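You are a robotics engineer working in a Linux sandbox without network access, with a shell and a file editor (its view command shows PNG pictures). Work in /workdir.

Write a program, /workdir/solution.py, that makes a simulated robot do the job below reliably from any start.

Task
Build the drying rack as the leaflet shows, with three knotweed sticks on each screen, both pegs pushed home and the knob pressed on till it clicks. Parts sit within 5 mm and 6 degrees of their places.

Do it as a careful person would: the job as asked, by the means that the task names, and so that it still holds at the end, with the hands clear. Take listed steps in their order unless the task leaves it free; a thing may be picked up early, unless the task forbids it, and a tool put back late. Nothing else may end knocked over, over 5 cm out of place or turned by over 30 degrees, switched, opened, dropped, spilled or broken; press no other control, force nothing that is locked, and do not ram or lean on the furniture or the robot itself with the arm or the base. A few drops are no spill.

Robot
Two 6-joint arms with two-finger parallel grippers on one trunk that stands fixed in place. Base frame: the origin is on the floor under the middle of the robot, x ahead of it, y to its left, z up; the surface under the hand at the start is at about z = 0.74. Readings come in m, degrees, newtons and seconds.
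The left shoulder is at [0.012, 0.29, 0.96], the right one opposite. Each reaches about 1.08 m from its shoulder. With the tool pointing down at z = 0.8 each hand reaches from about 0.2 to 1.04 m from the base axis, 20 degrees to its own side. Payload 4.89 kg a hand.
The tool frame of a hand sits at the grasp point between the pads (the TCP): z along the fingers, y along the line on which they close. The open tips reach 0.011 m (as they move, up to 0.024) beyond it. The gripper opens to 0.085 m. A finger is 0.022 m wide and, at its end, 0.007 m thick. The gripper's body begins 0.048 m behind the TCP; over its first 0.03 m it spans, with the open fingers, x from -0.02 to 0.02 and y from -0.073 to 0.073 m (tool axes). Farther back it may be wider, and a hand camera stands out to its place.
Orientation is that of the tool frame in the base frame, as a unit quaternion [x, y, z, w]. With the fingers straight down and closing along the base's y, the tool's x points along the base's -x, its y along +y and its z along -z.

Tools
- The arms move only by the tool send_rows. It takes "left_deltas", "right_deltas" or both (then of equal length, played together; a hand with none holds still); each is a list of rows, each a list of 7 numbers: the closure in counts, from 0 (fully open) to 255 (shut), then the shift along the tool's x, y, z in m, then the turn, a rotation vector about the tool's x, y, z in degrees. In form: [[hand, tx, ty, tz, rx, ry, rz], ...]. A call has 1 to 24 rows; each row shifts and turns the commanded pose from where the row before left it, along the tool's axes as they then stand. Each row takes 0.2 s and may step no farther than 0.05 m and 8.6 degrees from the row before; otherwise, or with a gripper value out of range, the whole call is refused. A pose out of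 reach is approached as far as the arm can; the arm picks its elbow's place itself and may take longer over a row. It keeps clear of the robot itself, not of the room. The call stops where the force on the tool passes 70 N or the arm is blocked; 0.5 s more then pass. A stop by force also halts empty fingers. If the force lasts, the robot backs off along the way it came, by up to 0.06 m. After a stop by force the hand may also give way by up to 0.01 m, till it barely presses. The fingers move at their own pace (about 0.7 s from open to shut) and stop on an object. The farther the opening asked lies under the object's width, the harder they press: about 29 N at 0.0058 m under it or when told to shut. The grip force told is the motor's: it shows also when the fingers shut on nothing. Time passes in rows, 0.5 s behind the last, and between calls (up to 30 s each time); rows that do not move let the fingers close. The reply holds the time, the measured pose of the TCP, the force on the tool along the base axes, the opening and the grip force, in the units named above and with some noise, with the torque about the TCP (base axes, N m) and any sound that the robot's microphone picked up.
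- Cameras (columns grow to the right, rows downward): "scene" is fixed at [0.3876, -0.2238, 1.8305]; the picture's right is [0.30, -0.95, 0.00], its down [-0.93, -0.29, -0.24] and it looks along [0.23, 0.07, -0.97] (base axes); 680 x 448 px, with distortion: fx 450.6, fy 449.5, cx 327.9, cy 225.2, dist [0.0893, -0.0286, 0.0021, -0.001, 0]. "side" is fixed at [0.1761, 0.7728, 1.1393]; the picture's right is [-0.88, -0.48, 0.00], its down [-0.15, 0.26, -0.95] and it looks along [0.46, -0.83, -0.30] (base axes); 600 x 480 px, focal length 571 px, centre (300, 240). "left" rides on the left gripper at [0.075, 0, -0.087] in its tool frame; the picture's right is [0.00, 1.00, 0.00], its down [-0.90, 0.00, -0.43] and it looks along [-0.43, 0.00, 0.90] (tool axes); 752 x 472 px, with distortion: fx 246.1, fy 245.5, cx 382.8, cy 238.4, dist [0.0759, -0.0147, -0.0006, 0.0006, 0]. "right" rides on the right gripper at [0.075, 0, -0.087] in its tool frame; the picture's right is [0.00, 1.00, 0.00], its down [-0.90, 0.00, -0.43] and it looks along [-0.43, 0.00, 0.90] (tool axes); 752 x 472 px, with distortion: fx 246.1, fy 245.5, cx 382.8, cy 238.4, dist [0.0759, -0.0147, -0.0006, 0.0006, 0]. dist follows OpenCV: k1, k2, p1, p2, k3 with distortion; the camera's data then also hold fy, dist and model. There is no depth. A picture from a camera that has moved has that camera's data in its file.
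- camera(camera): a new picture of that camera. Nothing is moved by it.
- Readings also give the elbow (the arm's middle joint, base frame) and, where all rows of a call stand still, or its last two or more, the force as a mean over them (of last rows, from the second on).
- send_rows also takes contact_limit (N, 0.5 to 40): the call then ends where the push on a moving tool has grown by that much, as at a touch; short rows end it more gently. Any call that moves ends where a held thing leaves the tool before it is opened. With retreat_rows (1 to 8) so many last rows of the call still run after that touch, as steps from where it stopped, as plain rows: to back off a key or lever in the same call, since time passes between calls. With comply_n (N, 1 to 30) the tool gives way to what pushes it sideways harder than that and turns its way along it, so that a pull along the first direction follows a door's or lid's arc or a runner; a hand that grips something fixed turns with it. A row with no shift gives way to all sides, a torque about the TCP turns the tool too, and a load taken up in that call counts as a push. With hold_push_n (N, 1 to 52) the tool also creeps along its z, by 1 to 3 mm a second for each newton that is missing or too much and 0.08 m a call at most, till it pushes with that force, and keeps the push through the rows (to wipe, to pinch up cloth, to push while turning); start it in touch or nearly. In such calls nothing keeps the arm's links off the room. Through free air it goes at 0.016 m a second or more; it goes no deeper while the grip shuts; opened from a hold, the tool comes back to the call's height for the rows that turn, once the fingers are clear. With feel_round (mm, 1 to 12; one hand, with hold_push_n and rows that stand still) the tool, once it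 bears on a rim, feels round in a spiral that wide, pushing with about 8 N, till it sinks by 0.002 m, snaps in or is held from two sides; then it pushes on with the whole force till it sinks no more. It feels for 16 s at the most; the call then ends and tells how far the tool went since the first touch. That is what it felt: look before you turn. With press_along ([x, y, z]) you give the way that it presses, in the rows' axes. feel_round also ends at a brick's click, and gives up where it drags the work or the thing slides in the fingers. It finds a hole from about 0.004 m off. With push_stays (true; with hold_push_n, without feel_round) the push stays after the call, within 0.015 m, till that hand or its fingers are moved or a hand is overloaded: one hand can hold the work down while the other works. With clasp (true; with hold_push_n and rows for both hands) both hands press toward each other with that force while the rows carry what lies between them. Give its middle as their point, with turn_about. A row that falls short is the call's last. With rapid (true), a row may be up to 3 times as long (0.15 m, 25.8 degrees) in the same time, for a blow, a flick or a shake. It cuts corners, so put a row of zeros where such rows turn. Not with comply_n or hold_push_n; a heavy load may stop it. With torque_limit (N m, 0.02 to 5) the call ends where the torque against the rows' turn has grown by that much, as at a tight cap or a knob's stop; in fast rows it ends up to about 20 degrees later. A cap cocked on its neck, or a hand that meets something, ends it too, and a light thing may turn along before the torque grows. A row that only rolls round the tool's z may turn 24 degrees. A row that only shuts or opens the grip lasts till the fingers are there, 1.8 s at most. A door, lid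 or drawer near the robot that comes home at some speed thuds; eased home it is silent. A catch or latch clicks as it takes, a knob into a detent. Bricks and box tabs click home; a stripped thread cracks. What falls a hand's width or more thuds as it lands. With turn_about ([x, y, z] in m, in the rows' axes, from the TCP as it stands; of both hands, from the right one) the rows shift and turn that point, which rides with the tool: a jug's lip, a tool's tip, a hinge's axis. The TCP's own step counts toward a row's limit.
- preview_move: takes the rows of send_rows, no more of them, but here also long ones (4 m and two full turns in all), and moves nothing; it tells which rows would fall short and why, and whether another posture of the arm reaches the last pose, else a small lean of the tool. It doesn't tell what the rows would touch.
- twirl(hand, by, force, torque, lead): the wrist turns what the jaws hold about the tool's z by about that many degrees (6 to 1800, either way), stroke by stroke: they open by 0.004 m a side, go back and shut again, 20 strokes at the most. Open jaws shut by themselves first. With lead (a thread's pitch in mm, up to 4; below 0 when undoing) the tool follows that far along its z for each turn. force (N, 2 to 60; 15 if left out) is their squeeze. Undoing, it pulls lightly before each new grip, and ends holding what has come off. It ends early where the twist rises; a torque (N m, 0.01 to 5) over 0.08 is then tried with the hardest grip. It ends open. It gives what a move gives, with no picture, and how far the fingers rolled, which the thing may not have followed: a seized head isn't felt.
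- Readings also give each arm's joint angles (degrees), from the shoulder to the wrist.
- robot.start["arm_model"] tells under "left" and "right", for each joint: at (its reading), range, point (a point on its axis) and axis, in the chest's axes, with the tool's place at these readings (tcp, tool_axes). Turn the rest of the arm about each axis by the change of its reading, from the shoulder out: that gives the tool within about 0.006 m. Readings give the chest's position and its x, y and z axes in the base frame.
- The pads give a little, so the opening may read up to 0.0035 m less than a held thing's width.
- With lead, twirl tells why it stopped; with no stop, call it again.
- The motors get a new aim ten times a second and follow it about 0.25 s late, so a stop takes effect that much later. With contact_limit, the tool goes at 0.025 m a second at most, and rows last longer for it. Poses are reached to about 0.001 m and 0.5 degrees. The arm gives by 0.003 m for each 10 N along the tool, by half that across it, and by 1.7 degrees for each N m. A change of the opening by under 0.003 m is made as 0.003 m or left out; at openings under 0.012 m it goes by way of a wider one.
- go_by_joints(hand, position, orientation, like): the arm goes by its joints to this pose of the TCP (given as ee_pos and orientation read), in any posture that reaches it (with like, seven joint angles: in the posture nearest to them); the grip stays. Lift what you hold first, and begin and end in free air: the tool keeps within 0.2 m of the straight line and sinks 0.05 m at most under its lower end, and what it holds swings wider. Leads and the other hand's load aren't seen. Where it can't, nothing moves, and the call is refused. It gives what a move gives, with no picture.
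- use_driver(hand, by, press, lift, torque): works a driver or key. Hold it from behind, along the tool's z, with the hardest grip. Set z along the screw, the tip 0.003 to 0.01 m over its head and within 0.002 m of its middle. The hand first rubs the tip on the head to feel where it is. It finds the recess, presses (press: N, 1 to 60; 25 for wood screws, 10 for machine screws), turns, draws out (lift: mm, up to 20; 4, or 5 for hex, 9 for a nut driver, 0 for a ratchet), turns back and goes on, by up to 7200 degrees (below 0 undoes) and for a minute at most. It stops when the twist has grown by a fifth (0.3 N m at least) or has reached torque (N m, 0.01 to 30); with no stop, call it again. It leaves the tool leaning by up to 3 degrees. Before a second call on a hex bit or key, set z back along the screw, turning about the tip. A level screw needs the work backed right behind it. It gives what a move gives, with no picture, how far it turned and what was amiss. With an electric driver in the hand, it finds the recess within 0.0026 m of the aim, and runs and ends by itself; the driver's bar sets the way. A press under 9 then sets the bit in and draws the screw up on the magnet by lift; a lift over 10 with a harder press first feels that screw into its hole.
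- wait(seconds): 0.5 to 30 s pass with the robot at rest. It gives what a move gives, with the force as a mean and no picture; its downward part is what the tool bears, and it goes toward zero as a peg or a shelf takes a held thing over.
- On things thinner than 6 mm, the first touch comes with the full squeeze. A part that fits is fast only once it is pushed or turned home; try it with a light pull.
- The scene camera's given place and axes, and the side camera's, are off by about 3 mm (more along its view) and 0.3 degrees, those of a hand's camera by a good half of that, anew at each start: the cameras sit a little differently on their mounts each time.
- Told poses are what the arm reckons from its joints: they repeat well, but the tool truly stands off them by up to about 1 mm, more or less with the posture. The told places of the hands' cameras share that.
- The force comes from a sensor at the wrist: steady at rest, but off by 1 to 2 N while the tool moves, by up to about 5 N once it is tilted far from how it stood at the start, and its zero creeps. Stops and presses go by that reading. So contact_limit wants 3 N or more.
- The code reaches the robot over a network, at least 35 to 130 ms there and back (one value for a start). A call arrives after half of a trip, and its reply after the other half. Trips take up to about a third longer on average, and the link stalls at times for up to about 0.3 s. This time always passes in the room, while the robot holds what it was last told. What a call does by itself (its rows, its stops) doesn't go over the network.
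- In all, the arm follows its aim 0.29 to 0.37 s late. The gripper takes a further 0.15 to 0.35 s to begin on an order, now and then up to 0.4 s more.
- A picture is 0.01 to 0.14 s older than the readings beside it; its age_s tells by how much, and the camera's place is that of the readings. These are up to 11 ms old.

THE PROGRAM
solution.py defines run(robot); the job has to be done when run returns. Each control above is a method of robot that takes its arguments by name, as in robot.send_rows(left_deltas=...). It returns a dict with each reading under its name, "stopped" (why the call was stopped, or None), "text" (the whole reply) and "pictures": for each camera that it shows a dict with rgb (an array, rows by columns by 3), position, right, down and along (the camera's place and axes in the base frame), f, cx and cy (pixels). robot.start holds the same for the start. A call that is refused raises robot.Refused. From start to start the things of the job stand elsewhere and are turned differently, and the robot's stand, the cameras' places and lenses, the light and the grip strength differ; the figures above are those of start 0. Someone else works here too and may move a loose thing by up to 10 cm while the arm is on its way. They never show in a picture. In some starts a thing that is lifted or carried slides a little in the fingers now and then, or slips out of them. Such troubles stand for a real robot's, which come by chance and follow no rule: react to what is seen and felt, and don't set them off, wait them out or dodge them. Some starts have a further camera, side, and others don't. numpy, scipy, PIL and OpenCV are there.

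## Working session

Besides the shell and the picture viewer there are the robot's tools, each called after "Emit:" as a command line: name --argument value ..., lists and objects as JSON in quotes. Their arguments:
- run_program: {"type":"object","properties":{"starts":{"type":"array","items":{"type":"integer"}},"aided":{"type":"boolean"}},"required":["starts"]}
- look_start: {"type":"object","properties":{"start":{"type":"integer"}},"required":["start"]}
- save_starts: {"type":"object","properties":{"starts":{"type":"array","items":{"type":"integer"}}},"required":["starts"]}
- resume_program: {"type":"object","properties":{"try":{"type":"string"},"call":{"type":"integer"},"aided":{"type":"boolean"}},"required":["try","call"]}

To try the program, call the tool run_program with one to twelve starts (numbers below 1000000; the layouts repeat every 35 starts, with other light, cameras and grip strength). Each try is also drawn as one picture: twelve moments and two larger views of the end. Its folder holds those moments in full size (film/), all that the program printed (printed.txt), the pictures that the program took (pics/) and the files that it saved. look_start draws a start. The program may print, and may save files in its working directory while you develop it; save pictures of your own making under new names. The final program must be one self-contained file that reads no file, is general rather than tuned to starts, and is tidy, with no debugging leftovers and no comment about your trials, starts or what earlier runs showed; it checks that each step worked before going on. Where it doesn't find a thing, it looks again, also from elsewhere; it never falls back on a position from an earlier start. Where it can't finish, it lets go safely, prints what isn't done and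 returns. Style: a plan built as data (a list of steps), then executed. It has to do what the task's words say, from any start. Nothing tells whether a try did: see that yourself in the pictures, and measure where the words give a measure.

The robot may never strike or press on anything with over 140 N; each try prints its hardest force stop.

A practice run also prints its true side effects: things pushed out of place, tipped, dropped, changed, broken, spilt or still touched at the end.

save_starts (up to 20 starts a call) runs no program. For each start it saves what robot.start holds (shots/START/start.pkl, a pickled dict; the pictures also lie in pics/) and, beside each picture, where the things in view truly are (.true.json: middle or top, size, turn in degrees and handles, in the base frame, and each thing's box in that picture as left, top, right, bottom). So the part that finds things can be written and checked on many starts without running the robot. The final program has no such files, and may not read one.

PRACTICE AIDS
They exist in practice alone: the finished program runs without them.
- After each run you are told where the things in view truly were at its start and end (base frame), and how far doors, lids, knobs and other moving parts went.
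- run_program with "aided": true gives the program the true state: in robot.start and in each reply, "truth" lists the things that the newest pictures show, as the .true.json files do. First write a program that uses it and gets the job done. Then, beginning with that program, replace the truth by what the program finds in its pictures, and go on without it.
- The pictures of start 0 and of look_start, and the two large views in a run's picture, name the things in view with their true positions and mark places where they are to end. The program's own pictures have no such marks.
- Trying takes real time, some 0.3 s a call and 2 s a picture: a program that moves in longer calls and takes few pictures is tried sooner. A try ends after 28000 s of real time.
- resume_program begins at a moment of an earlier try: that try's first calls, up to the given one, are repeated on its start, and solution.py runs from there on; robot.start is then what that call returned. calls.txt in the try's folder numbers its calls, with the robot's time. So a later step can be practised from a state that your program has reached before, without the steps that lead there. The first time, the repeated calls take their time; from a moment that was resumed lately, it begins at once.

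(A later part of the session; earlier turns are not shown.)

```bash
cd /workdir && rm -rf src_ctx13a && cp -r src src_ctx13a && cp solution.py work/final_ctx13a.py && python - <<'E'
import ast,sys
s=open('/workdir/solution.py').read()
t=ast.parse(s)
names={}
for n in ast.walk(t):
    if isinstance(n,ast.Name): names.setdefault(n.id,[0,0])[0 if isinstance(n.ctx,ast.Store) else 1]+=1
    if isinstance(n,ast.Attribute): names.setdefault(n.attr,[0,0])[0 if isinstance(n.ctx,ast.Store) else 1]+=1
for n in t.body:
    if isinstance(n,(ast.Import,ast.ImportFrom)):
        for a in n.names:
            nm=(a.asname or a.name).split('.')[0]
            print('import',nm,names.get(nm))
for n in ast.walk(t):
    if isinstance(n,(ast.FunctionDef,ast.ClassDef)) and not n.name.startswith('__'):
        if names.get(n.name,[0,0])[1]==0 and ("'%s'"%n.name not in s and '"%s"'%n.name not in s): print('unused def',n.name)
for k,v in names.items():
    if v[1]==0 and k!='_': print('never read',k)
import builtins
defs={n.name for n in ast.walk(t) if isinstance(n,(ast.FunctionDef,ast.ClassDef))}|{a.arg for n in ast.walk(t) if isinstance(n,ast.arguments) for a in n.args+n.kwonlyargs+([n.vararg] if n.vararg else [])+([n.kwarg] if n.kwarg else [])}
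for n in t.body:
    if isinstance(n,(ast.Import,ast.ImportFrom)):
        defs|={(a.asname or a.name).split('.')[0] for a in n.names}
defs|={n.name for n in ast.walk(t) if isinstance(n,ast.ExceptHandler) and n.name}
st={n.id for n in ast.walk(t) if isinstance(n,ast.Name) and isinstance(n.ctx,ast.Store)}
for n in ast.walk(t):
    if isinstance(n,ast.Name) and isinstance(n.ctx,ast.Load) and n.id not in st|defs and not hasattr(builtins,n.id): print('undefined',n.id,n.lineno)
E
```

```text
import copy [0, 5]
import itertools [0, 21]
import Counter [0, 2]
import suppress [0, 1]
import dataclass [0, 9]
import field [0, 2]
import replace [0, 2]
import cached_property [0, 1]
import lru_cache [0, 6]
import partial [0, 1]
import reduce [0, 2]
import cv2 [0, 22]
import np [0, 290]
import inv [0, 31]
import linprog [0, 1]
import ConvexHull [0, 1]
import Rotation [0, 4]
unused def run
```

Emit:
run_program --starts '[600,601,602,603,604,605,606,607,608,609,610,611]'

```text
start 600: the program ran to its end; ended at 719 s after 428 calls; force stops 0; side effects: none; picture: runs/036_start600/film.png
truly, at the start (base frame, m): drying rack base middle [0.677, -0.062, 0.756], turned 87.0 degrees; rack side middle [0.508, -0.449, 0.848], turned -92.0 degrees; rack side middle [0.658, -0.446, 0.848], turned 88.0 degrees; top rail middle [0.586, -0.372, 0.755], turned -2.0 degrees; peeled knotweed stick middle [0.47, -0.049, 0.748], turned -54.0 degrees; peeled knotweed stick middle [0.496, -0.259, 0.757], turned -92.0 degrees; peeled knotweed stick middle [0.527, -0.26, 0.757], turned -92.0 degrees; peeled knotweed stick middle [0.504, -0.16, 0.748], turned 158.0 degrees; peeled knotweed stick middle [0.589, -0.262, 0.757], turned -92.0 degrees; peeled knotweed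 stick middle [0.62, -0.264, 0.757], turned -92.0 degrees; peeled knotweed stick middle [0.651, -0.265, 0.757], turned -92.0 degrees; peeled knotweed stick middle [0.682, -0.266, 0.757], turned -92.0 degrees; peeled knotweed stick middle [0.753, -0.322, 0.755], turned -21.0 degrees; slatted screen middle [0.518, 0.113, 0.76], turned 5.0 degrees; slatted screen middle [0.68, 0.15, 0.76], turned -90.0 degrees; slatted screen middle [0.662, 0.317, 0.76], turned 87.0 degrees
truly, at the end (base frame, m): drying rack base middle [0.677, -0.062, 0.756], turned 87.0 degrees; rack side middle [0.681, 0.0, 0.846], turned -93.0 degrees; rack side middle [0.675, -0.124, 0.846], turned 87.0 degrees; top rail middle [0.679, -0.063, 0.92], turned 87.0 degrees; peeled knotweed stick middle [0.645, -0.06, 0.8], turned -93.0 degrees; peeled knotweed stick middle [0.677, -0.062, 0.842], turned -93.0 degrees; peeled knotweed stick middle [0.713, -0.064, 0.8], turned -93.0 degrees; peeled knotweed stick middle [0.643, -0.06, 0.842], turned -93.0 degrees; peeled knotweed stick middle [0.711, -0.064, 0.884], turned -93.0 degrees; peeled knotweed stick middle [0.678, -0.062, 0.884], turned -93.0 degrees; peeled knotweed stick middle [0.645, -0.06, 0.884], turned -93.0 degrees; peeled knotweed stick middle [0.679, -0.062, 0.8], turned -93.0 degrees; peeled knotweed stick middle [0.712, -0.064, 0.842], turned -92.0 degrees; slatted screen middle [0.666, -0.061, 0.841], turned -92.0 degrees; slatted screen middle [0.666, -0.062, 0.799], turned -93.0 degrees; slatted screen middle [0.666, -0.061, 0.883], turned -93.0 degrees
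The drying rack is built.

start 601: the program ran to its end; ended at 747 s after 449 calls; force stops 0; side effects: none; picture: runs/036_start601/film.png
truly, at the start (base frame, m): drying rack base middle [0.771, -0.051, 0.756], turned -92.0 degrees; rack side middle [0.61, -0.465, 0.848], turned -88.0 degrees; rack side middle [0.759, -0.453, 0.848], turned 92.0 degrees; top rail middle [0.682, -0.384, 0.755], turned 2.0 degrees; peeled knotweed stick middle [0.495, -0.182, 0.748], turned 79.0 degrees; peeled knotweed stick middle [0.586, -0.276, 0.757], turned -88.0 degrees; peeled knotweed stick middle [0.617, -0.275, 0.757], turned -88.0 degrees; peeled knotweed stick middle [0.648, -0.274, 0.757], turned -88.0 degrees; peeled knotweed stick middle [0.679, -0.274, 0.757], turned -88.0 degrees; peeled knotweed stick middle [0.71, -0.273, 0.757], turned -88.0 degrees; peeled knotweed stick middle [0.741, -0.272, 0.757], turned -88.0 degrees; peeled knotweed stick middle [0.772, -0.271, 0.757], turned -88.0 degrees; peeled knotweed stick middle [0.803, -0.27, 0.757], turned -88.0 degrees; slatted screen middle [0.553, 0.063, 0.759], turned -41.0 degrees; slatted screen middle [0.73, 0.15, 0.76], turned -90.0 degrees; slatted screen middle [0.73, 0.303, 0.76], turned -90.0 degrees
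truly, at the end (base frame, m): drying rack base middle [0.771, -0.051, 0.756], turned -92.0 degrees; rack side middle [0.774, 0.011, 0.846], turned -92.0 degrees; rack side middle [0.769, -0.112, 0.846], turned 88.0 degrees; top rail middle [0.772, -0.05, 0.92], turned 88.0 degrees; peeled knotweed stick middle [0.737, -0.05, 0.8], turned 88.0 degrees; peeled knotweed stick middle [0.805, -0.052, 0.884], turned -92.0 degrees; peeled knotweed stick middle [0.772, -0.048, 0.884], turned -92.0 degrees; peeled knotweed stick middle [0.739, -0.049, 0.884], turned -92.0 degrees; peeled knotweed stick middle [0.806, -0.051, 0.842], turned -92.0 degrees; peeled knotweed stick middle [0.772, -0.05, 0.842], turned -92.0 degrees; peeled knotweed stick middle [0.738, -0.049, 0.842], turned -92.0 degrees; peeled knotweed stick middle [0.807, -0.051, 0.8], turned -92.0 degrees; peeled knotweed stick middle [0.772, -0.051, 0.8], turned -92.0 degrees; slatted screen middle [0.76, -0.05, 0.841], turned -92.0 degrees; slatted screen middle [0.76, -0.049, 0.799], turned -92.0 degrees; slatted screen middle [0.76, -0.05, 0.883], turned -92.0 degrees
The drying rack is built.

start 602: the program ran to its end; ended at 696 s after 417 calls; force stops 0; side effects: none; picture: runs/036_start602/film.png
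truly, at the start (base frame, m): drying rack base middle [0.654, -0.18, 0.756], turned -21.0 degrees; rack side middle [0.535, -0.544, 0.848], turned -90.0 degrees; rack side middle [0.685, -0.536, 0.848], turned 90.0 degrees; top rail middle [0.567, -0.465, 0.755], turned 179.0 degrees; peeled knotweed stick middle [0.485, -0.355, 0.757], turned -90.0 degrees; peeled knotweed stick middle [0.516, -0.355, 0.757], turned -90.0 degrees; peeled knotweed stick middle [0.547, -0.355, 0.757], turned -90.0 degrees; peeled knotweed stick middle [0.578, -0.355, 0.757], turned -90.0 degrees; peeled knotweed stick middle [0.839, -0.423, 0.748], turned 145.0 degrees; peeled knotweed stick middle [0.64, -0.355, 0.757], turned -90.0 degrees; peeled knotweed stick middle [0.671, -0.355, 0.757], turned -90.0 degrees; peeled knotweed stick middle [0.702, -0.355, 0.757], turned -90.0 degrees; peeled knotweed stick middle [0.733, -0.355, 0.757], turned -90.0 degrees; slatted screen middle [0.525, 0.053, 0.76], turned -91.0 degrees; slatted screen middle [0.699, 0.004, 0.76], turned -171.0 degrees; slatted screen middle [0.675, 0.203, 0.76], turned -91.0 degrees
truly, at the end (base frame, m): drying rack base middle [0.654, -0.18, 0.756], turned -21.0 degrees; rack side middle [0.596, -0.158, 0.846], turned -21.0 degrees; rack side middle [0.712, -0.203, 0.846], turned 158.0 degrees; top rail middle [0.654, -0.181, 0.92], turned 159.0 degrees; peeled knotweed stick middle [0.666, -0.148, 0.842], turned -21.0 degrees; peeled knotweed stick middle [0.642, -0.212, 0.884], turned -21.0 degrees; peeled knotweed stick middle [0.656, -0.181, 0.884], turned -21.0 degrees; peeled knotweed stick middle [0.666, -0.149, 0.8], turned -21.0 degrees; peeled knotweed stick middle [0.642, -0.213, 0.8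], turned 159.0 degrees; peeled knotweed stick middle [0.667, -0.15, 0.884], turned -21.0 degrees; peeled knotweed stick middle [0.641, -0.213, 0.842], turned -21.0 degrees; peeled knotweed stick middle [0.653, -0.181, 0.842], turned -21.0 degrees; peeled knotweed stick middle [0.654, -0.18, 0.8], turned 159.0 degrees; slatted screen middle [0.658, -0.169, 0.841], turned 159.0 degrees; slatted screen middle [0.658, -0.169, 0.799], turned 159.0 degrees; slatted screen middle [0.659, -0.169, 0.883], turned 159.0 degrees
The drying rack is built.

start 603: the program ran to its end; ended at 829 s after 464 calls; force stops 0; side effects: none; picture: runs/036_start603/film.png
truly, at the start (base frame, m): drying rack base middle [0.753, -0.044, 0.756], turned 172.0 degrees; rack side middle [0.635, -0.394, 0.848], turned -90.0 degrees; rack side middle [0.785, -0.386, 0.848], turned 90.0 degrees; top rail middle [0.66, -0.331, 0.755], turned 173.0 degrees; peeled knotweed stick middle [0.609, -0.484, 0.748], turned -56.0 degrees; peeled knotweed stick middle [0.744, 0.078, 0.748], turned 159.0 degrees; peeled knotweed stick middle [0.647, -0.205, 0.757], turned -90.0 degrees; peeled knotweed stick middle [0.678, -0.205, 0.757], turned -90.0 degrees; peeled knotweed stick middle [0.709, -0.205, 0.757], turned -90.0 degrees; peeled knotweed stick middle [0.74, -0.205, 0.757], turned -90.0 degrees; peeled knotweed stick middle [0.771, -0.205, 0.757], turned -90.0 degrees; peeled knotweed stick middle [0.898, -0.29, 0.748], turned 106.0 degrees; peeled knotweed stick middle [0.833, -0.205, 0.757], turned -90.0 degrees; slatted screen middle [0.633, 0.2, 0.76], turned -90.0 degrees; slatted screen middle [0.78, 0.2, 0.76], turned -90.0 degrees; slatted screen middle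 [0.78, 0.353, 0.76], turned -90.0 degrees
truly, at the end (base frame, m): drying rack base middle [0.753, -0.044, 0.756], turned 172.0 degrees; rack side middle [0.692, -0.036, 0.846], turned -8.0 degrees; rack side middle [0.814, -0.053, 0.846], turned 172.0 degrees; top rail middle [0.754, -0.044, 0.92], turned 172.0 degrees; peeled knotweed stick middle [0.758, -0.011, 0.884], turned -8.0 degrees; peeled knotweed stick middle [0.758, -0.011, 0.8], turned 172.0 degrees; peeled knotweed stick middle [0.754, -0.045, 0.8], turned -8.0 degrees; peeled knotweed stick middle [0.747, -0.077, 0.8], turned -8.0 degrees; peeled knotweed stick middle [0.748, -0.079, 0.884], turned -8.0 degrees; peeled knotweed stick middle [0.753, -0.045, 0.884], turned -8.0 degrees; peeled knotweed stick middle [0.75, -0.078, 0.842], turned -8.0 degrees; peeled knotweed stick middle [0.753, -0.045, 0.842], turned 172.0 degrees; peeled knotweed stick middle [0.758, -0.01, 0.842], turned -8.0 degrees; slatted screen middle [0.755, -0.032, 0.799], turned 172.0 degrees; slatted screen middle [0.755, -0.032, 0.841], turned 172.0 degrees; slatted screen middle [0.755, -0.033, 0.883], turned 172.0 degrees
fit the first side: the side has slipped out of the fingers
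The drying rack is built.

start 604: the program ran to its end; ended at 822 s after 464 calls; force stops 0; side effects: none; picture: runs/036_start604/film.png
truly, at the start (base frame, m): drying rack base middle [0.696, -0.01, 0.756], turned -98.0 degrees; rack side middle [0.585, -0.394, 0.848], turned -90.0 degrees; rack side middle [0.735, -0.386, 0.848], turned 90.0 degrees; top rail middle [0.66, -0.315, 0.755], turned 0.0 degrees; peeled knotweed stick middle [0.535, -0.205, 0.757], turned -90.0 degrees; peeled knotweed stick middle [0.566, -0.205, 0.757], turned -90.0 degrees; peeled knotweed stick middle [0.597, -0.205, 0.757], turned -90.0 degrees; peeled knotweed stick middle [0.628, -0.205, 0.757], turned -90.0 degrees; peeled knotweed stick middle [0.659, -0.205, 0.757], turned -90.0 degrees; peeled knotweed stick middle [0.69, -0.205, 0.757], turned -90.0 degrees; peeled knotweed stick middle [0.721, -0.205, 0.757], turned -90.0 degrees; peeled knotweed stick middle [0.857, -0.26, 0.748], turned 91.0 degrees; peeled knotweed stick middle [0.807, -0.069, 0.748], turned 104.0 degrees; slatted screen middle [0.594, 0.195, 0.76], turned -87.0 degrees; slatted screen middle [0.741, 0.202, 0.76], turned -87.0 degrees; slatted screen middle [0.783, 0.368, 0.76], turned 5.0 degrees
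truly, at the end (base frame, m): drying rack base middle [0.696, -0.01, 0.756], turned -98.0 degrees; rack side middle [0.706, 0.05, 0.846], turned -98.0 degrees; rack side middle [0.687, -0.072, 0.846], turned 81.0 degrees; top rail middle [0.697, -0.01, 0.92], turned 82.0 degrees; peeled knotweed stick middle [0.73, -0.015, 0.8], turned -98.0 degrees; peeled knotweed stick middle [0.663, -0.006, 0.842], turned -99.0 degrees; peeled knotweed stick middle [0.697, -0.01, 0.842], turned -98.0 degrees; peeled knotweed stick middle [0.73, -0.015, 0.842], turned -99.0 degrees; peeled knotweed stick middle [0.663, -0.004, 0.884], turned -98.0 degrees; peeled knotweed stick middle [0.697, -0.011, 0.884], turned -99.0 degrees; peeled knotweed stick middle [0.731, -0.014, 0.884], turned -98.0 degrees; peeled knotweed stick middle [0.664, -0.005, 0.8], turned 81.0 degrees; peeled knotweed stick middle [0.697, -0.011, 0.8], turned 81.0 degrees; slatted screen middle [0.684, -0.01, 0.883], turned -98.0 degrees; slatted screen middle [0.685, -0.009, 0.799], turned -99.0 degrees; slatted screen middle [0.685, -0.009, 0.841], turned -98.0 degrees
fit the bottom screen: the screen has slipped out of the fingers
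The drying rack is built.

start 605: the program ran to its end; ended at 728 s after 430 calls; force stops 0; side effects: none; picture: runs/036_start605/film.png
truly, at the start (base frame, m): drying rack base middle [0.673, 0.004, 0.756], turned -94.0 degrees; rack side middle [0.49, -0.408, 0.848], turned -89.0 degrees; rack side middle [0.64, -0.398, 0.848], turned 91.0 degrees; top rail middle [0.564, -0.328, 0.755], turned 1.0 degrees; peeled knotweed stick middle [0.397, -0.319, 0.748], turned 93.0 degrees; peeled knotweed stick middle [0.469, -0.22, 0.757], turned -89.0 degrees; peeled knotweed stick middle [0.5, -0.219, 0.757], turned -89.0 degrees; peeled knotweed stick middle [0.531, -0.219, 0.757], turned -89.0 degrees; peeled knotweed stick middle [0.562, -0.218, 0.757], turned -89.0 degrees; peeled knotweed stick middle [0.593, -0.218, 0.757], turned -89.0 degrees; peeled knotweed stick middle [0.531, -0.094, 0.748], turned 156.0 degrees; peeled knotweed stick middle [0.655, -0.217, 0.757], turned -89.0 degrees; peeled knotweed stick middle [0.755, -0.321, 0.753], turned -148.0 degrees; slatted screen middle [0.462, 0.107, 0.759], turned -88.0 degrees; slatted screen middle [0.63, 0.2, 0.76], turned -90.0 degrees; slatted screen middle [0.63, 0.353, 0.76], turned -90.0 degrees
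truly, at the end (base frame, m): drying rack base middle [0.673, 0.004, 0.756], turned -94.0 degrees; rack side middle [0.677, 0.065, 0.846], turned -94.0 degrees; rack side middle [0.67, -0.058, 0.846], turned 86.0 degrees; top rail middle [0.674, 0.004, 0.92], turned 86.0 degrees; peeled knotweed stick middle [0.706, 0.003, 0.884], turned 87.0 degrees; peeled knotweed stick middle [0.672, 0.003, 0.884], turned -93.0 degrees; peeled knotweed stick middle [0.638, 0.005, 0.884], turned -93.0 degrees; peeled knotweed stick middle [0.707, 0.002, 0.842], turned -93.0 degrees; peeled knotweed stick middle [0.673, 0.004, 0.842], turned -94.0 degrees; peeled knotweed stick middle [0.64, 0.006, 0.842], turned -94.0 degrees; peeled knotweed stick middle [0.64, 0.006, 0.8], turned 86.0 degrees; peeled knotweed stick middle [0.674, 0.004, 0.8], turned -93.0 degrees; peeled knotweed stick middle [0.708, 0.003, 0.8], turned -93.0 degrees; slatted screen middle [0.661, 0.004, 0.841], turned -94.0 degrees; slatted screen middle [0.662, 0.004, 0.799], turned -94.0 degrees; slatted screen middle [0.66, 0.005, 0.883], turned -93.0 degrees
fit the back stick of the top screen: the fingers have no room at the stick
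The drying rack is built.

start 606: the program ran to its end; ended at 716 s after 423 calls; force stops 0; side effects: none; picture: runs/036_start606/film.png
truly, at the start (base frame, m): drying rack base middle [0.685, -0.16, 0.756], turned -90.0 degrees; rack side middle [0.525, -0.561, 0.848], turned -92.0 degrees; rack side middle [0.675, -0.557, 0.848], turned 88.0 degrees; top rail middle [0.602, -0.484, 0.755], turned -2.0 degrees; peeled knotweed stick middle [0.464, -0.1, 0.748], turned 5.0 degrees; peeled knotweed stick middle [0.511, -0.371, 0.757], turned -92.0 degrees; peeled knotweed stick middle [0.542, -0.372, 0.757], turned -92.0 degrees; peeled knotweed stick middle [0.573, -0.373, 0.757], turned -92.0 degrees; peeled knotweed stick middle [0.604, -0.374, 0.757], turned -92.0 degrees; peeled knotweed stick middle [0.635, -0.375, 0.757], turned -92.0 degrees; peeled knotweed stick middle [0.565, -0.241, 0.748], turned 63.0 degrees; peeled knotweed stick middle [0.697, -0.377, 0.757], turned -92.0 degrees; peeled knotweed stick middle [0.801, -0.407, 0.748], turned 106.0 degrees; slatted screen middle [0.555, 0.039, 0.76], turned -89.0 degrees; slatted screen middle [0.702, 0.043, 0.76], turned -89.0 degrees; slatted screen middle [0.698, 0.196, 0.76], turned -89.0 degrees
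truly, at the end (base frame, m): drying rack base middle [0.685, -0.16, 0.756], turned -90.0 degrees; rack side middle [0.686, -0.098, 0.846], turned -90.0 degrees; rack side middle [0.686, -0.222, 0.846], turned 90.0 degrees; top rail middle [0.686, -0.159, 0.92], turned 90.0 degrees; peeled knotweed stick middle [0.653, -0.159, 0.8], turned -90.0 degrees; peeled knotweed stick middle [0.651, -0.159, 0.884], turned -90.0 degrees; peeled knotweed stick middle [0.686, -0.16, 0.884], turned -90.0 degrees; peeled knotweed stick middle [0.72, -0.159, 0.842], turned -90.0 degrees; peeled knotweed stick middle [0.686, -0.159, 0.842], turned -90.0 degrees; peeled knotweed stick middle [0.652, -0.16, 0.842], turned -90.0 degrees; peeled knotweed stick middle [0.72, -0.159, 0.8], turned 90.0 degrees; peeled knotweed stick middle [0.686, -0.16, 0.8], turned -90.0 degrees; peeled knotweed stick middle [0.721, -0.159, 0.884], turned 90.0 degrees; slatted screen middle [0.674, -0.159, 0.841], turned -90.0 degrees; slatted screen middle [0.674, -0.159, 0.799], turned -90.0 degrees; slatted screen middle [0.674, -0.159, 0.883], turned -90.0 degrees
The drying rack is built.

start 607: the program ran to its end; ended at 990 s after 523 calls; force stops 0; side effects: none; picture: runs/036_start607/film.png
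truly, at the start (base frame, m): drying rack base middle [0.816, -0.065, 0.756], turned -86.0 degrees; rack side middle [0.613, -0.455, 0.848], turned -89.0 degrees; rack side middle [0.763, -0.445, 0.848], turned 91.0 degrees; top rail middle [0.687, -0.375, 0.755], turned 1.0 degrees; peeled knotweed stick middle [0.578, -0.02, 0.748], turned -158.0 degrees; peeled knotweed stick middle [0.652, -0.132, 0.748], turned 127.0 degrees; peeled knotweed stick middle [0.623, -0.266, 0.757], turned -89.0 degrees; peeled knotweed stick middle [0.654, -0.266, 0.757], turned -89.0 degrees; peeled knotweed stick middle [0.685, -0.265, 0.757], turned -89.0 degrees; peeled knotweed stick middle [0.716, -0.265, 0.757], turned -89.0 degrees; peeled knotweed stick middle [0.747, -0.264, 0.757], turned -89.0 degrees; peeled knotweed stick middle [0.889, -0.343, 0.748], turned 87.0 degrees; peeled knotweed stick middle [0.809, -0.263, 0.757], turned -89.0 degrees; slatted screen middle [0.624, 0.111, 0.76], turned -76.0 degrees; slatted screen middle [0.818, 0.125, 0.76], turned 179.0 degrees; slatted screen middle [0.78, 0.303, 0.76], turned -90.0 degrees
truly, at the end (base frame, m): drying rack base middle [0.816, -0.065, 0.756], turned -86.0 degrees; rack side middle [0.812, -0.003, 0.846], turned -86.0 degrees; rack side middle [0.821, -0.126, 0.846], turned 94.0 degrees; top rail middle [0.817, -0.064, 0.92], turned 94.0 degrees; peeled knotweed stick middle [0.782, -0.067, 0.842], turned -85.0 degrees; peeled knotweed stick middle [0.783, -0.067, 0.8], turned 94.0 degrees; peeled knotweed stick middle [0.851, -0.061, 0.842], turned -86.0 degrees; peeled knotweed stick middle [0.849, -0.061, 0.884], turned -86.0 degrees; peeled knotweed stick middle [0.815, -0.067, 0.884],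 turned -86.0 degrees; peeled knotweed stick middle [0.782, -0.069, 0.884], turned -85.0 degrees; peeled knotweed stick middle [0.817, -0.064, 0.842], turned -86.0 degrees; peeled knotweed stick middle [0.851, -0.062, 0.8], turned 94.0 degrees; peeled knotweed stick middle [0.817, -0.065, 0.8], turned -86.0 degrees; slatted screen middle [0.804, -0.066, 0.799], turned -86.0 degrees; slatted screen middle [0.803, -0.066, 0.883], turned -86.0 degrees; slatted screen middle [0.804, -0.065, 0.841], turned -86.0 degrees
fit the bottom screen: the screen was not gripped
fit the bottom screen: the screen has slipped out of the fingers
fit the middle screen: the screen has slipped out of the fingers
The drying rack is built.

start 608: the program ran to its end; ended at 716 s after 423 calls; force stops 0; side effects: none; picture: runs/036_start608/film.png
truly, at the start (base frame, m): drying rack base middle [0.664, -0.036, 0.756], turned 26.0 degrees; rack side middle [0.539, -0.41, 0.848], turned -90.0 degrees; rack side middle [0.689, -0.401, 0.848], turned 90.0 degrees; top rail middle [0.614, -0.331, 0.755], turned 0.0 degrees; peeled knotweed stick middle [0.469, -0.294, 0.757], turned 101.0 degrees; peeled knotweed stick middle [0.519, -0.221, 0.757], turned -90.0 degrees; peeled knotweed stick middle [0.55, -0.221, 0.757], turned -90.0 degrees; peeled knotweed stick middle [0.581, -0.221, 0.757], turned -90.0 degrees; peeled knotweed stick middle [0.612, -0.221, 0.757], turned -90.0 degrees; peeled knotweed stick middle [0.643, -0.221, 0.757], turned -90.0 degrees; peeled knotweed stick middle [0.674, -0.22, 0.757], turned -90.0 degrees; peeled knotweed stick middle [0.705, -0.22, 0.757], turned -90.0 degrees; peeled knotweed stick middle [0.736, -0.22,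 0.757], turned -90.0 degrees; slatted screen middle [0.533, 0.2, 0.76], turned -90.0 degrees; slatted screen middle [0.727, 0.172, 0.76], turned 1.0 degrees; slatted screen middle [0.71, 0.35, 0.76], turned -70.0 degrees
truly, at the end (base frame, m): drying rack base middle [0.664, -0.036, 0.756], turned 26.0 degrees; rack side middle [0.609, -0.063, 0.846], turned 26.0 degrees; rack side middle [0.72, -0.009, 0.846], turned -154.0 degrees; top rail middle [0.664, -0.036, 0.92], turned 26.0 degrees; peeled knotweed stick middle [0.665, -0.036, 0.8], turned 26.0 degrees; peeled knotweed stick middle [0.678, -0.067, 0.8], turned -154.0 degrees; peeled knotweed stick middle [0.65, -0.005, 0.842], turned -154.0 degrees; peeled knotweed stick middle [0.663, -0.038, 0.842], turned 26.0 degrees; peeled knotweed stick middle [0.679, -0.068, 0.842], turned 26.0 degrees; peeled knotweed stick middle [0.68, -0.067, 0.884], turned -154.0 degrees; peeled knotweed stick middle [0.664, -0.037, 0.884], turned 26.0 degrees; peeled knotweed stick middle [0.649, -0.006, 0.884], turned -154.0 degrees; peeled knotweed stick middle [0.65, -0.005, 0.8], turned -154.0 degrees; slatted screen middle [0.66, -0.025, 0.799], turned -154.0 degrees; slatted screen middle [0.659, -0.026, 0.883], turned -154.0 degrees; slatted screen middle [0.659, -0.025, 0.841], turned -154.0 degrees
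The drying rack is built.

start 609: the program ran to its end; ended at 1767 s after 506 calls; force stops 0; side effects: none; picture: runs/036_start609/film.png
truly, at the start (base frame, m): drying rack base middle [0.819, -0.027, 0.756], turned -87.0 degrees; rack side middle [0.625, -0.41, 0.848], turned -86.0 degrees; rack side middle [0.774, -0.391, 0.848], turned 94.0 degrees; top rail middle [0.694, -0.326, 0.755], turned 4.0 degrees; peeled knotweed stick middle [0.562, -0.225, 0.757], turned -86.0 degrees; peeled knotweed stick middle [0.635, -0.121, 0.748], turned 175.0 degrees; peeled knotweed stick middle [0.624, -0.221, 0.757], turned -86.0 degrees; peeled knotweed stick middle [0.655, -0.218, 0.757], turned -86.0 degrees; peeled knotweed stick middle [0.686, -0.216, 0.757], turned -86.0 degrees; peeled knotweed stick middle [0.717, -0.214, 0.757], turned -86.0 degrees; peeled knotweed stick middle [0.748, -0.212, 0.757], turned -86.0 degrees; peeled knotweed stick middle [0.718, -0.085, 0.748], turned 100.0 degrees; peeled knotweed stick middle [0.912, -0.327, 0.748], turned 51.0 degrees; slatted screen middle [0.593, 0.034, 0.751], turned 17.0 degrees; slatted screen middle [0.805, 0.207, 0.76], turned -89.0 degrees; slatted screen middle [0.804, 0.36, 0.76], turned -89.0 degrees
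truly, at the end (base frame, m): drying rack base middle [0.847, 0.013, 0.756], turned -87.0 degrees; rack side middle [0.845, 0.075, 0.846], turned -88.0 degrees; rack side middle [0.851, -0.049, 0.846], turned 93.0 degrees; top rail middle [0.694, -0.326, 0.755], turned 4.0 degrees; peeled knotweed stick middle [0.562, -0.225, 0.757], turned -86.0 degrees; peeled knotweed stick middle [0.635, -0.121, 0.748], turned 175.0 degrees; peeled knotweed stick middle [0.624, -0.221, 0.757], turned -86.0 degrees; peeled knotweed stick middle [0.655, -0.218, 0.757], turned -86.0 degrees; peeled knotweed stick middle [0.686, -0.216, 0.757], turned -86.0 degrees; peeled knotweed stick middle [0.717, -0.214, 0.757], turned -86.0 degrees; peeled knotweed stick middle [0.748, -0.212, 0.757], turned -86.0 degrees; peeled knotweed stick middle [0.815, 0.011, 0.8], turned 93.0 degrees; peeled knotweed stick middle [0.848, 0.013, 0.8], turned -87.0 degrees; slatted screen middle [0.593, 0.034, 0.751], turned 17.0 degrees; slatted screen middle [0.836, 0.014, 0.799], turned -87.0 degrees; slatted screen middle [0.804, 0.36, 0.76], turned -89.0 degrees
fit the first side: the side sits badly in the fingers
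fit the back stick of the bottom screen: no stick can be taken and set in
fit the back stick of the bottom screen: no stick can be taken and set in
fit the back stick of the bottom screen: no stick can be taken and set in
fit the back stick of the bottom screen: no stick can be taken and set in
fit the back stick of the bottom screen: no stick can be taken and set in
fit the back stick of the bottom screen: no stick can be taken and set in
fit the back stick of the bottom screen: no stick can be taken and set in
fit the back stick of the bottom screen: no stick can be taken and set in
fit the back stick of the bottom screen: no stick can be taken and set in
fit the back stick of the bottom screen: no stick can be taken and set in
Not done: fit the back stick of the bottom screen; fit the middle screen; fit the front stick of the middle screen; fit the middle stick of the middle screen; fit the back stick of the middle screen; fit the top screen; fit the front stick of the top screen; fit the middle stick of the top screen; fit the back stick of the top screen; fit the rail; fit the first peg; push home the first peg; fit the second peg; push home the second peg; fit the knob; press on the knob

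start 610: the program ran to its end; ended at 762 s after 421 calls; force stops 0; side effects: none; picture: runs/036_start610/film.png
truly, at the start (base frame, m): drying rack base middle [0.521, -0.15, 0.756], turned -98.0 degrees; rack side middle [0.371, -0.551, 0.848], turned -93.0 degrees; rack side middle [0.521, -0.551, 0.848], turned 87.0 degrees; top rail middle [0.45, -0.476, 0.755], turned -3.0 degrees; peeled knotweed stick middle [0.269, -0.237, 0.748], turned 88.0 degrees; peeled knotweed stick middle [0.345, -0.135, 0.748], turned -116.0 degrees; peeled knotweed stick middle [0.667, -0.44, 0.748], turned 133.0 degrees; peeled knotweed stick middle [0.424, -0.365, 0.757], turned -93.0 degrees; peeled knotweed stick middle [0.621, -0.188, 0.748], turned -87.0 degrees; peeled knotweed stick middle [0.485, -0.368, 0.757], turned -93.0 degrees; peeled knotweed stick middle [0.516, -0.369, 0.757], turned -93.0 degrees; peeled knotweed stick middle [0.547, -0.371, 0.757], turned -93.0 degrees; peeled knotweed stick middle [0.578, -0.372, 0.757], turned -93.0 degrees; slatted screen middle [0.342, 0.02, 0.76], turned -12.0 degrees; slatted screen middle [0.53, 0.05, 0.76], turned -90.0 degrees; slatted screen middle [0.53, 0.203, 0.76], turned -90.0 degrees
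truly, at the end (base frame, m): drying rack base middle [0.521, -0.15, 0.756], turned -98.0 degrees; rack side middle [0.513, -0.212, 0.846], turned 83.0 degrees; rack side middle [0.528, -0.089, 0.846], turned -98.0 degrees; top rail middle [0.521, -0.15, 0.92], turned 83.0 degrees; peeled knotweed stick middle [0.521, -0.15, 0.8], turned 82.0 degrees; peeled knotweed stick middle [0.487, -0.145, 0.8], turned -97.0 degrees; peeled knotweed stick middle [0.487, -0.147, 0.884], turned 83.0 degrees; peeled knotweed stick middle [0.488, -0.145, 0.842], turned -97.0 degrees; peeled knotweed stick middle [0.555, -0.155, 0.884], turned -97.0 degrees; peeled knotweed stick middle [0.522, -0.15, 0.842], turned -97.0 degrees; peeled knotweed stick middle [0.554, -0.154, 0.842], turned -97.0 degrees; peeled knotweed stick middle [0.521, -0.149, 0.884], turned -97.0 degrees; peeled knotweed stick middle [0.554, -0.154, 0.8], turned -97.0 degrees; slatted screen middle [0.509, -0.148, 0.841], turned -97.0 degrees; slatted screen middle [0.509, -0.148, 0.799], turned -98.0 degrees; slatted screen middle [0.509, -0.148, 0.883], turned -97.0 degrees
The drying rack is built.

start 611: the program ran to its end; ended at 807 s after 478 calls; force stops 0; side effects: none; picture: runs/036_start611/film.png
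truly, at the start (base frame, m): drying rack base middle [0.756, -0.099, 0.756], turned 6.0 degrees; rack side middle [0.635, -0.444, 0.848], turned -90.0 degrees; rack side middle [0.785, -0.436, 0.848], turned 90.0 degrees; top rail middle [0.71, -0.365, 0.755], turned 0.0 degrees; peeled knotweed stick middle [0.534, -0.151, 0.748], turned -85.0 degrees; peeled knotweed stick middle [0.616, -0.255, 0.757], turned -90.0 degrees; peeled knotweed stick middle [0.647, -0.255, 0.757], turned -90.0 degrees; peeled knotweed stick middle [0.678, -0.255, 0.757], turned -90.0 degrees; peeled knotweed stick middle [0.709, -0.255, 0.757], turned -90.0 degrees; peeled knotweed stick middle [0.74, -0.255, 0.757], turned -90.0 degrees; peeled knotweed stick middle [0.771, -0.255, 0.757], turned -90.0 degrees; peeled knotweed stick middle [0.802, -0.255, 0.757], turned -90.0 degrees; peeled knotweed stick middle [0.898, -0.293, 0.748], turned -87.0 degrees; slatted screen middle [0.593, 0.137, 0.76], turned -172.0 degrees; slatted screen middle [0.774, 0.141, 0.76], turned -89.0 degrees; slatted screen middle [0.866, 0.307, 0.759], turned -83.0 degrees
truly, at the end (base frame, m): drying rack base middle [0.756, -0.099, 0.756], turned 6.0 degrees; rack side middle [0.695, -0.106, 0.846], turned 6.0 degrees; rack side middle [0.818, -0.093, 0.846], turned -174.0 degrees; top rail middle [0.756, -0.099, 0.92], turned 6.0 degrees; peeled knotweed stick middle [0.753, -0.067, 0.8], turned -174.0 degrees; peeled knotweed stick middle [0.756, -0.1, 0.842], turned 5.0 degrees; peeled knotweed stick middle [0.752, -0.065, 0.842], turned -174.0 degrees; peeled knotweed stick middle [0.757, -0.134, 0.846], turned 5.0 degrees; peeled knotweed stick middle [0.758, -0.134, 0.884], turned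 -174.0 degrees; peeled knotweed stick middle [0.755, -0.1, 0.884], turned -174.0 degrees; peeled knotweed stick middle [0.751, -0.066, 0.884], turned -174.0 degrees; peeled knotweed stick middle [0.755, -0.099, 0.8], turned 6.0 degrees; peeled knotweed stick middle [0.759, -0.134, 0.8], turned -174.0 degrees; slatted screen middle [0.755, -0.088, 0.799], turned -174.0 degrees; slatted screen middle [0.755, -0.087, 0.841], turned -174.0 degrees; slatted screen middle [0.754, -0.088, 0.883], turned -174.0 degrees
fit the rail: the rail has slipped out of the fingers
The drying rack is built.
```

View /workdir/runs/036_start609/film.png

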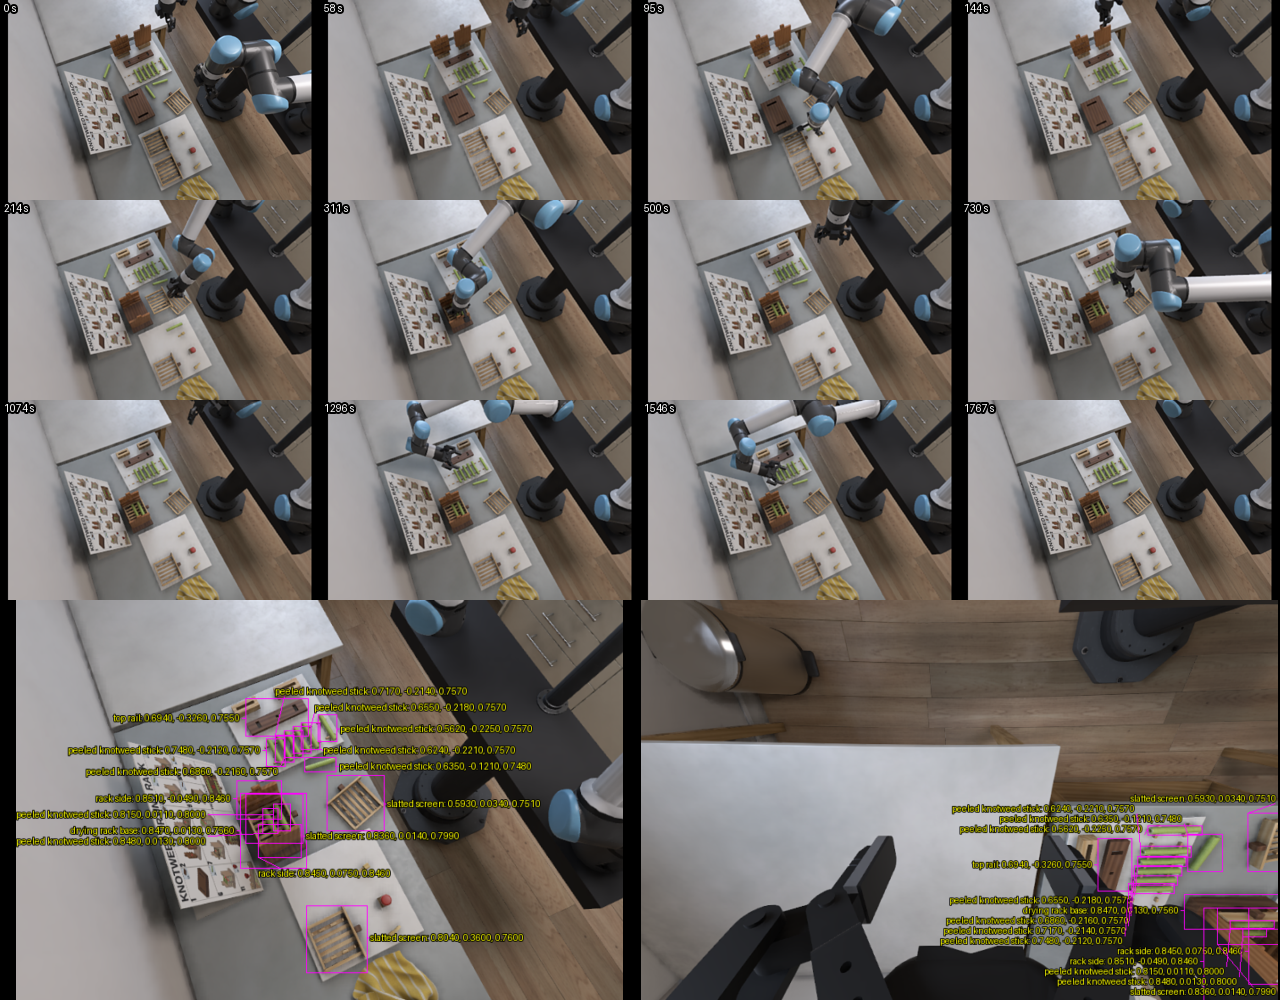

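```bash
cd /workdir && ls runs/036_start609 runs/036_start609/film && ls runs/036_start609/pics | wc -l && head -c 6000 runs/036_start609/calls.txt
```

```text
runs/036_start609:
calls.txt
film
film.png
pics
printed.txt
solution.py

runs/036_start609/film:
00_0s.png
01_58s.png
02_95s.png
03_144s.png
04_214s.png
05_311s.png
06_500s.png
07_730s.png
08_1074s.png
09_1296s.png
10_1546s.png
11_1767s.png
282
1 0.2 s preview_move
2 3.3 s send_rows
3 3.5 s preview_move
4 5.6 s send_rows
5 5.7 s camera
6 5.8 s preview_move
7 8.4 s send_rows
8 8.5 s camera
9 8.7 s preview_move
10 11.0 s send_rows
11 11.1 s camera
12 11.4 s preview_move
13 17.0 s send_rows
14 17.9 s send_rows
15 18.0 s preview_move
16 19.6 s send_rows
17 19.7 s camera
18 19.8 s preview_move
19 22.4 s send_rows
20 22.5 s camera
21 22.6 s preview_move
22 25.2 s send_rows
23 25.3 s camera
24 25.4 s preview_move
25 28.0 s send_rows
26 28.1 s camera
27 58.1 s preview_move
28 61.4 s send_rows
29 61.5 s camera
30 65.8 s send_rows
31 66.1 s preview_move
32 71.7 s send_rows
33 72.8 s send_rows
34 72.9 s camera
35 74.5 s send_rows
36 76.2 s send_rows
37 78.7 s send_rows
38 79.9 s send_rows
39 79.9 s camera
40 80.3 s preview_move
41 83.7 s send_rows
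42 83.8 s camera
43 85.7 s send_rows
44 85.8 s camera
45 87.1 s send_rows
46 89.9 s send_rows
47 91.3 s send_rows
48 92.5 s send_rows
49 92.6 s camera
50 95.2 s send_rows
51 95.5 s preview_move
52 101.1 s send_rows
53 103.4 s send_rows
54 103.5 s camera
55 105.2 s send_rows
56 107.0 s send_rows
57 109.2 s send_rows
58 110.4 s send_rows
59 110.5 s camera
60 111.0 s preview_move
61 116.5 s send_rows
62 119.0 s send_rows
63 119.1 s camera
64 119.7 s preview_move
65 121.5 s send_rows
66 121.6 s camera
67 122.0 s preview_move
68 127.5 s send_rows
69 128.9 s send_rows
70 129.0 s camera
71 130.9 s send_rows
72 131.0 s camera
73 132.2 s send_rows
74 135.0 s send_rows
75 136.3 s send_rows
76 137.5 s send_rows
77 139.3 s send_rows
78 139.4 s preview_move
79 142.0 s send_rows
80 142.1 s camera
81 144.3 s send_rows
82 146.1 s send_rows
83 148.1 s send_rows
84 149.3 s send_rows
85 149.4 s camera
86 149.8 s preview_move
87 155.7 s send_rows
88 155.8 s camera
89 157.8 s send_rows
90 157.8 s camera
91 159.0 s send_rows
92 161.8 s send_rows
93 163.2 s send_rows
94 164.6 s send_rows
95 164.7 s camera
96 166.4 s send_rows
97 166.6 s preview_move
98 170.6 s send_rows
99 170.6 s camera
100 172.3 s send_rows
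101 174.1 s send_rows
102 176.3 s send_rows
103 177.5 s send_rows
104 177.6 s camera
105 177.9 s preview_move
106 180.9 s send_rows
107 181.0 s camera
108 183.7 s send_rows
109 183.8 s camera
110 185.0 s send_rows
111 187.8 s send_rows
112 189.4 s send_rows
113 190.6 s send_rows
114 190.7 s camera
115 192.4 s send_rows
116 192.7 s preview_move
117 198.2 s send_rows
118 200.8 s send_rows
119 200.9 s camera
120 202.8 s send_rows
121 204.6 s send_rows
122 206.0 s send_rows
123 207.2 s send_rows
124 207.3 s camera
125 208.7 s preview_move
126 214.2 s send_rows
127 214.3 s camera
128 216.5 s send_rows
129 216.6 s camera
130 218.1 s send_rows
131 224.5 s send_rows
132 225.8 s send_rows
133 227.0 s send_rows
134 227.1 s camera
135 234.8 s send_rows
136 235.2 s preview_move
137 240.8 s send_rows
138 240.9 s camera
139 242.3 s send_rows
140 244.1 s send_rows
141 246.2 s send_rows
142 247.3 s send_rows
143 247.4 s camera
144 247.8 s preview_move
145 252.5 s send_rows
146 252.6 s camera
147 258.5 s send_rows
148 258.6 s camera
149 259.9 s send_rows
150 262.3 s send_rows
151 263.6 s send_rows
152 265.0 s send_rows
153 265.1 s camera
154 270.4 s send_rows
155 270.6 s preview_move
156 275.2 s send_rows
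157 275.3 s camera
158 276.7 s send_rows
159 278.5 s send_rows
160 280.1 s send_rows
161 281.2 s send_rows
162 281.3 s camera
163 290.4 s preview_move
164 295.9 s send_rows
165 301.5 s send_rows
166 305.1 s send_rows
167 305.2 s camera
168 311.1 s send_rows
169 311.1 s camera
170 312.3 s send_rows
171 314.7 s send_rows
172 316.1 s send_rows
173 317.6 s send_rows
174 317.7 s camera
175 347.8 s preview_move
176 353.4 s send_rows
177 354.5 s send_rows
178 354.6 s camera
179 382.9 s preview_move
180 385.1 s send_rows
181 385.1 s camera
182 411.7 s preview_move
183 416.6 s send_rows
184 416.7 s camera
185 436.4 s preview_move
186 441.7 s send_rows
187 441.8 s preview_move
188 445.6 s send_rows
189 445.7 s camera
190 445.8 s preview_move
191 448.4 s send_rows
192 448.5 s camera
193 448.6 s preview_move
194 450.9 s send_rows
195 451.0 s camera
196 451.2 s preview_move
197 456.7 s send_rows
198 456.8 s preview_move
199 459.6 s send_rows
200 461.2 s send_rows
201 461.3 s camera
202 461.4 s preview_move
203 463.9 s send_rows
204 464.0 s camera
205 464.2 s preview_move
206 466.7 s send_rows
207 466.8 s camera
208 466.9 s preview_move
209 469.7 s send_rows
210 469.8 s camera
211 499.9 s preview_move
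212 503.0 s send_rows
213 503.1 s camera
214 524.2 s preview_move
215 529.6 s send_rows
216 529.7 s camera
217 549.8 s preview_move
218 554.5 s send_rows
219 554.6 s camera
220 575.5 s preview_move
221 581.0 s send_rows
222 582.0 s send_rows
223 582.1 s preview_move
224 584.9 s send_rows
225 585.0 s camera
226 585.1 s preview_move
227 587.4 s send_rows
228 587.5 s camera
229 587.6 s preview_move
230 590.0 s send_rows
231 590.1 s camera
232 590.2 s preview_move
233 596.0 s send_rows
234 597.4 s send_rows
235 597.5 s preview_move
236 600.2 s send_rows
237 600.3 s camera
238 600.5 s preview_move
239 603.9 s send_rows
240 604.0 s camera
241 604.2 s preview_move
242 607.7 s send_rows
243 607.8 s camera
244 607.9 s preview_move
245 610.5 s send_rows
246 610.6 s camera
247 640.7 s preview_move
248 644.7 s send_rows
249 644.8 s camera
250 668.0 s preview_move
251 671.7 s send_rows
252 671.8 s camera
253 692.6 s preview_move
254 696.0 s send_rows
255 696.1 s camera
256 717.0 s preview_move
257 722.4 s send_rows
258 722.5 s preview_move
259 725.0 s send_rows
260 725.1 s camera
261 725.2 s preview_move
262 727.8 s send_rows
263 727.9 s camera
264 728.0 s preview_move
265 730.4 s send_rows
266 730.4 s camera
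267 730.6 s preview_move
268 736.1 s send_rows
269 737.1 s send_rows
270 737.2 s preview_move
271 738.8 s send_rows
272 738.9 s camera
273 739.0 s preview_move
274 741.6 s send_rows
275 741.6 s camera
276 741.8 s preview_move
277 744.4 s send_rows
278 744.4 s camera
279 744.6 s preview_move
280 747.4 s send_rows
281 747.5 s camera
282 777.6 s preview_mo
```

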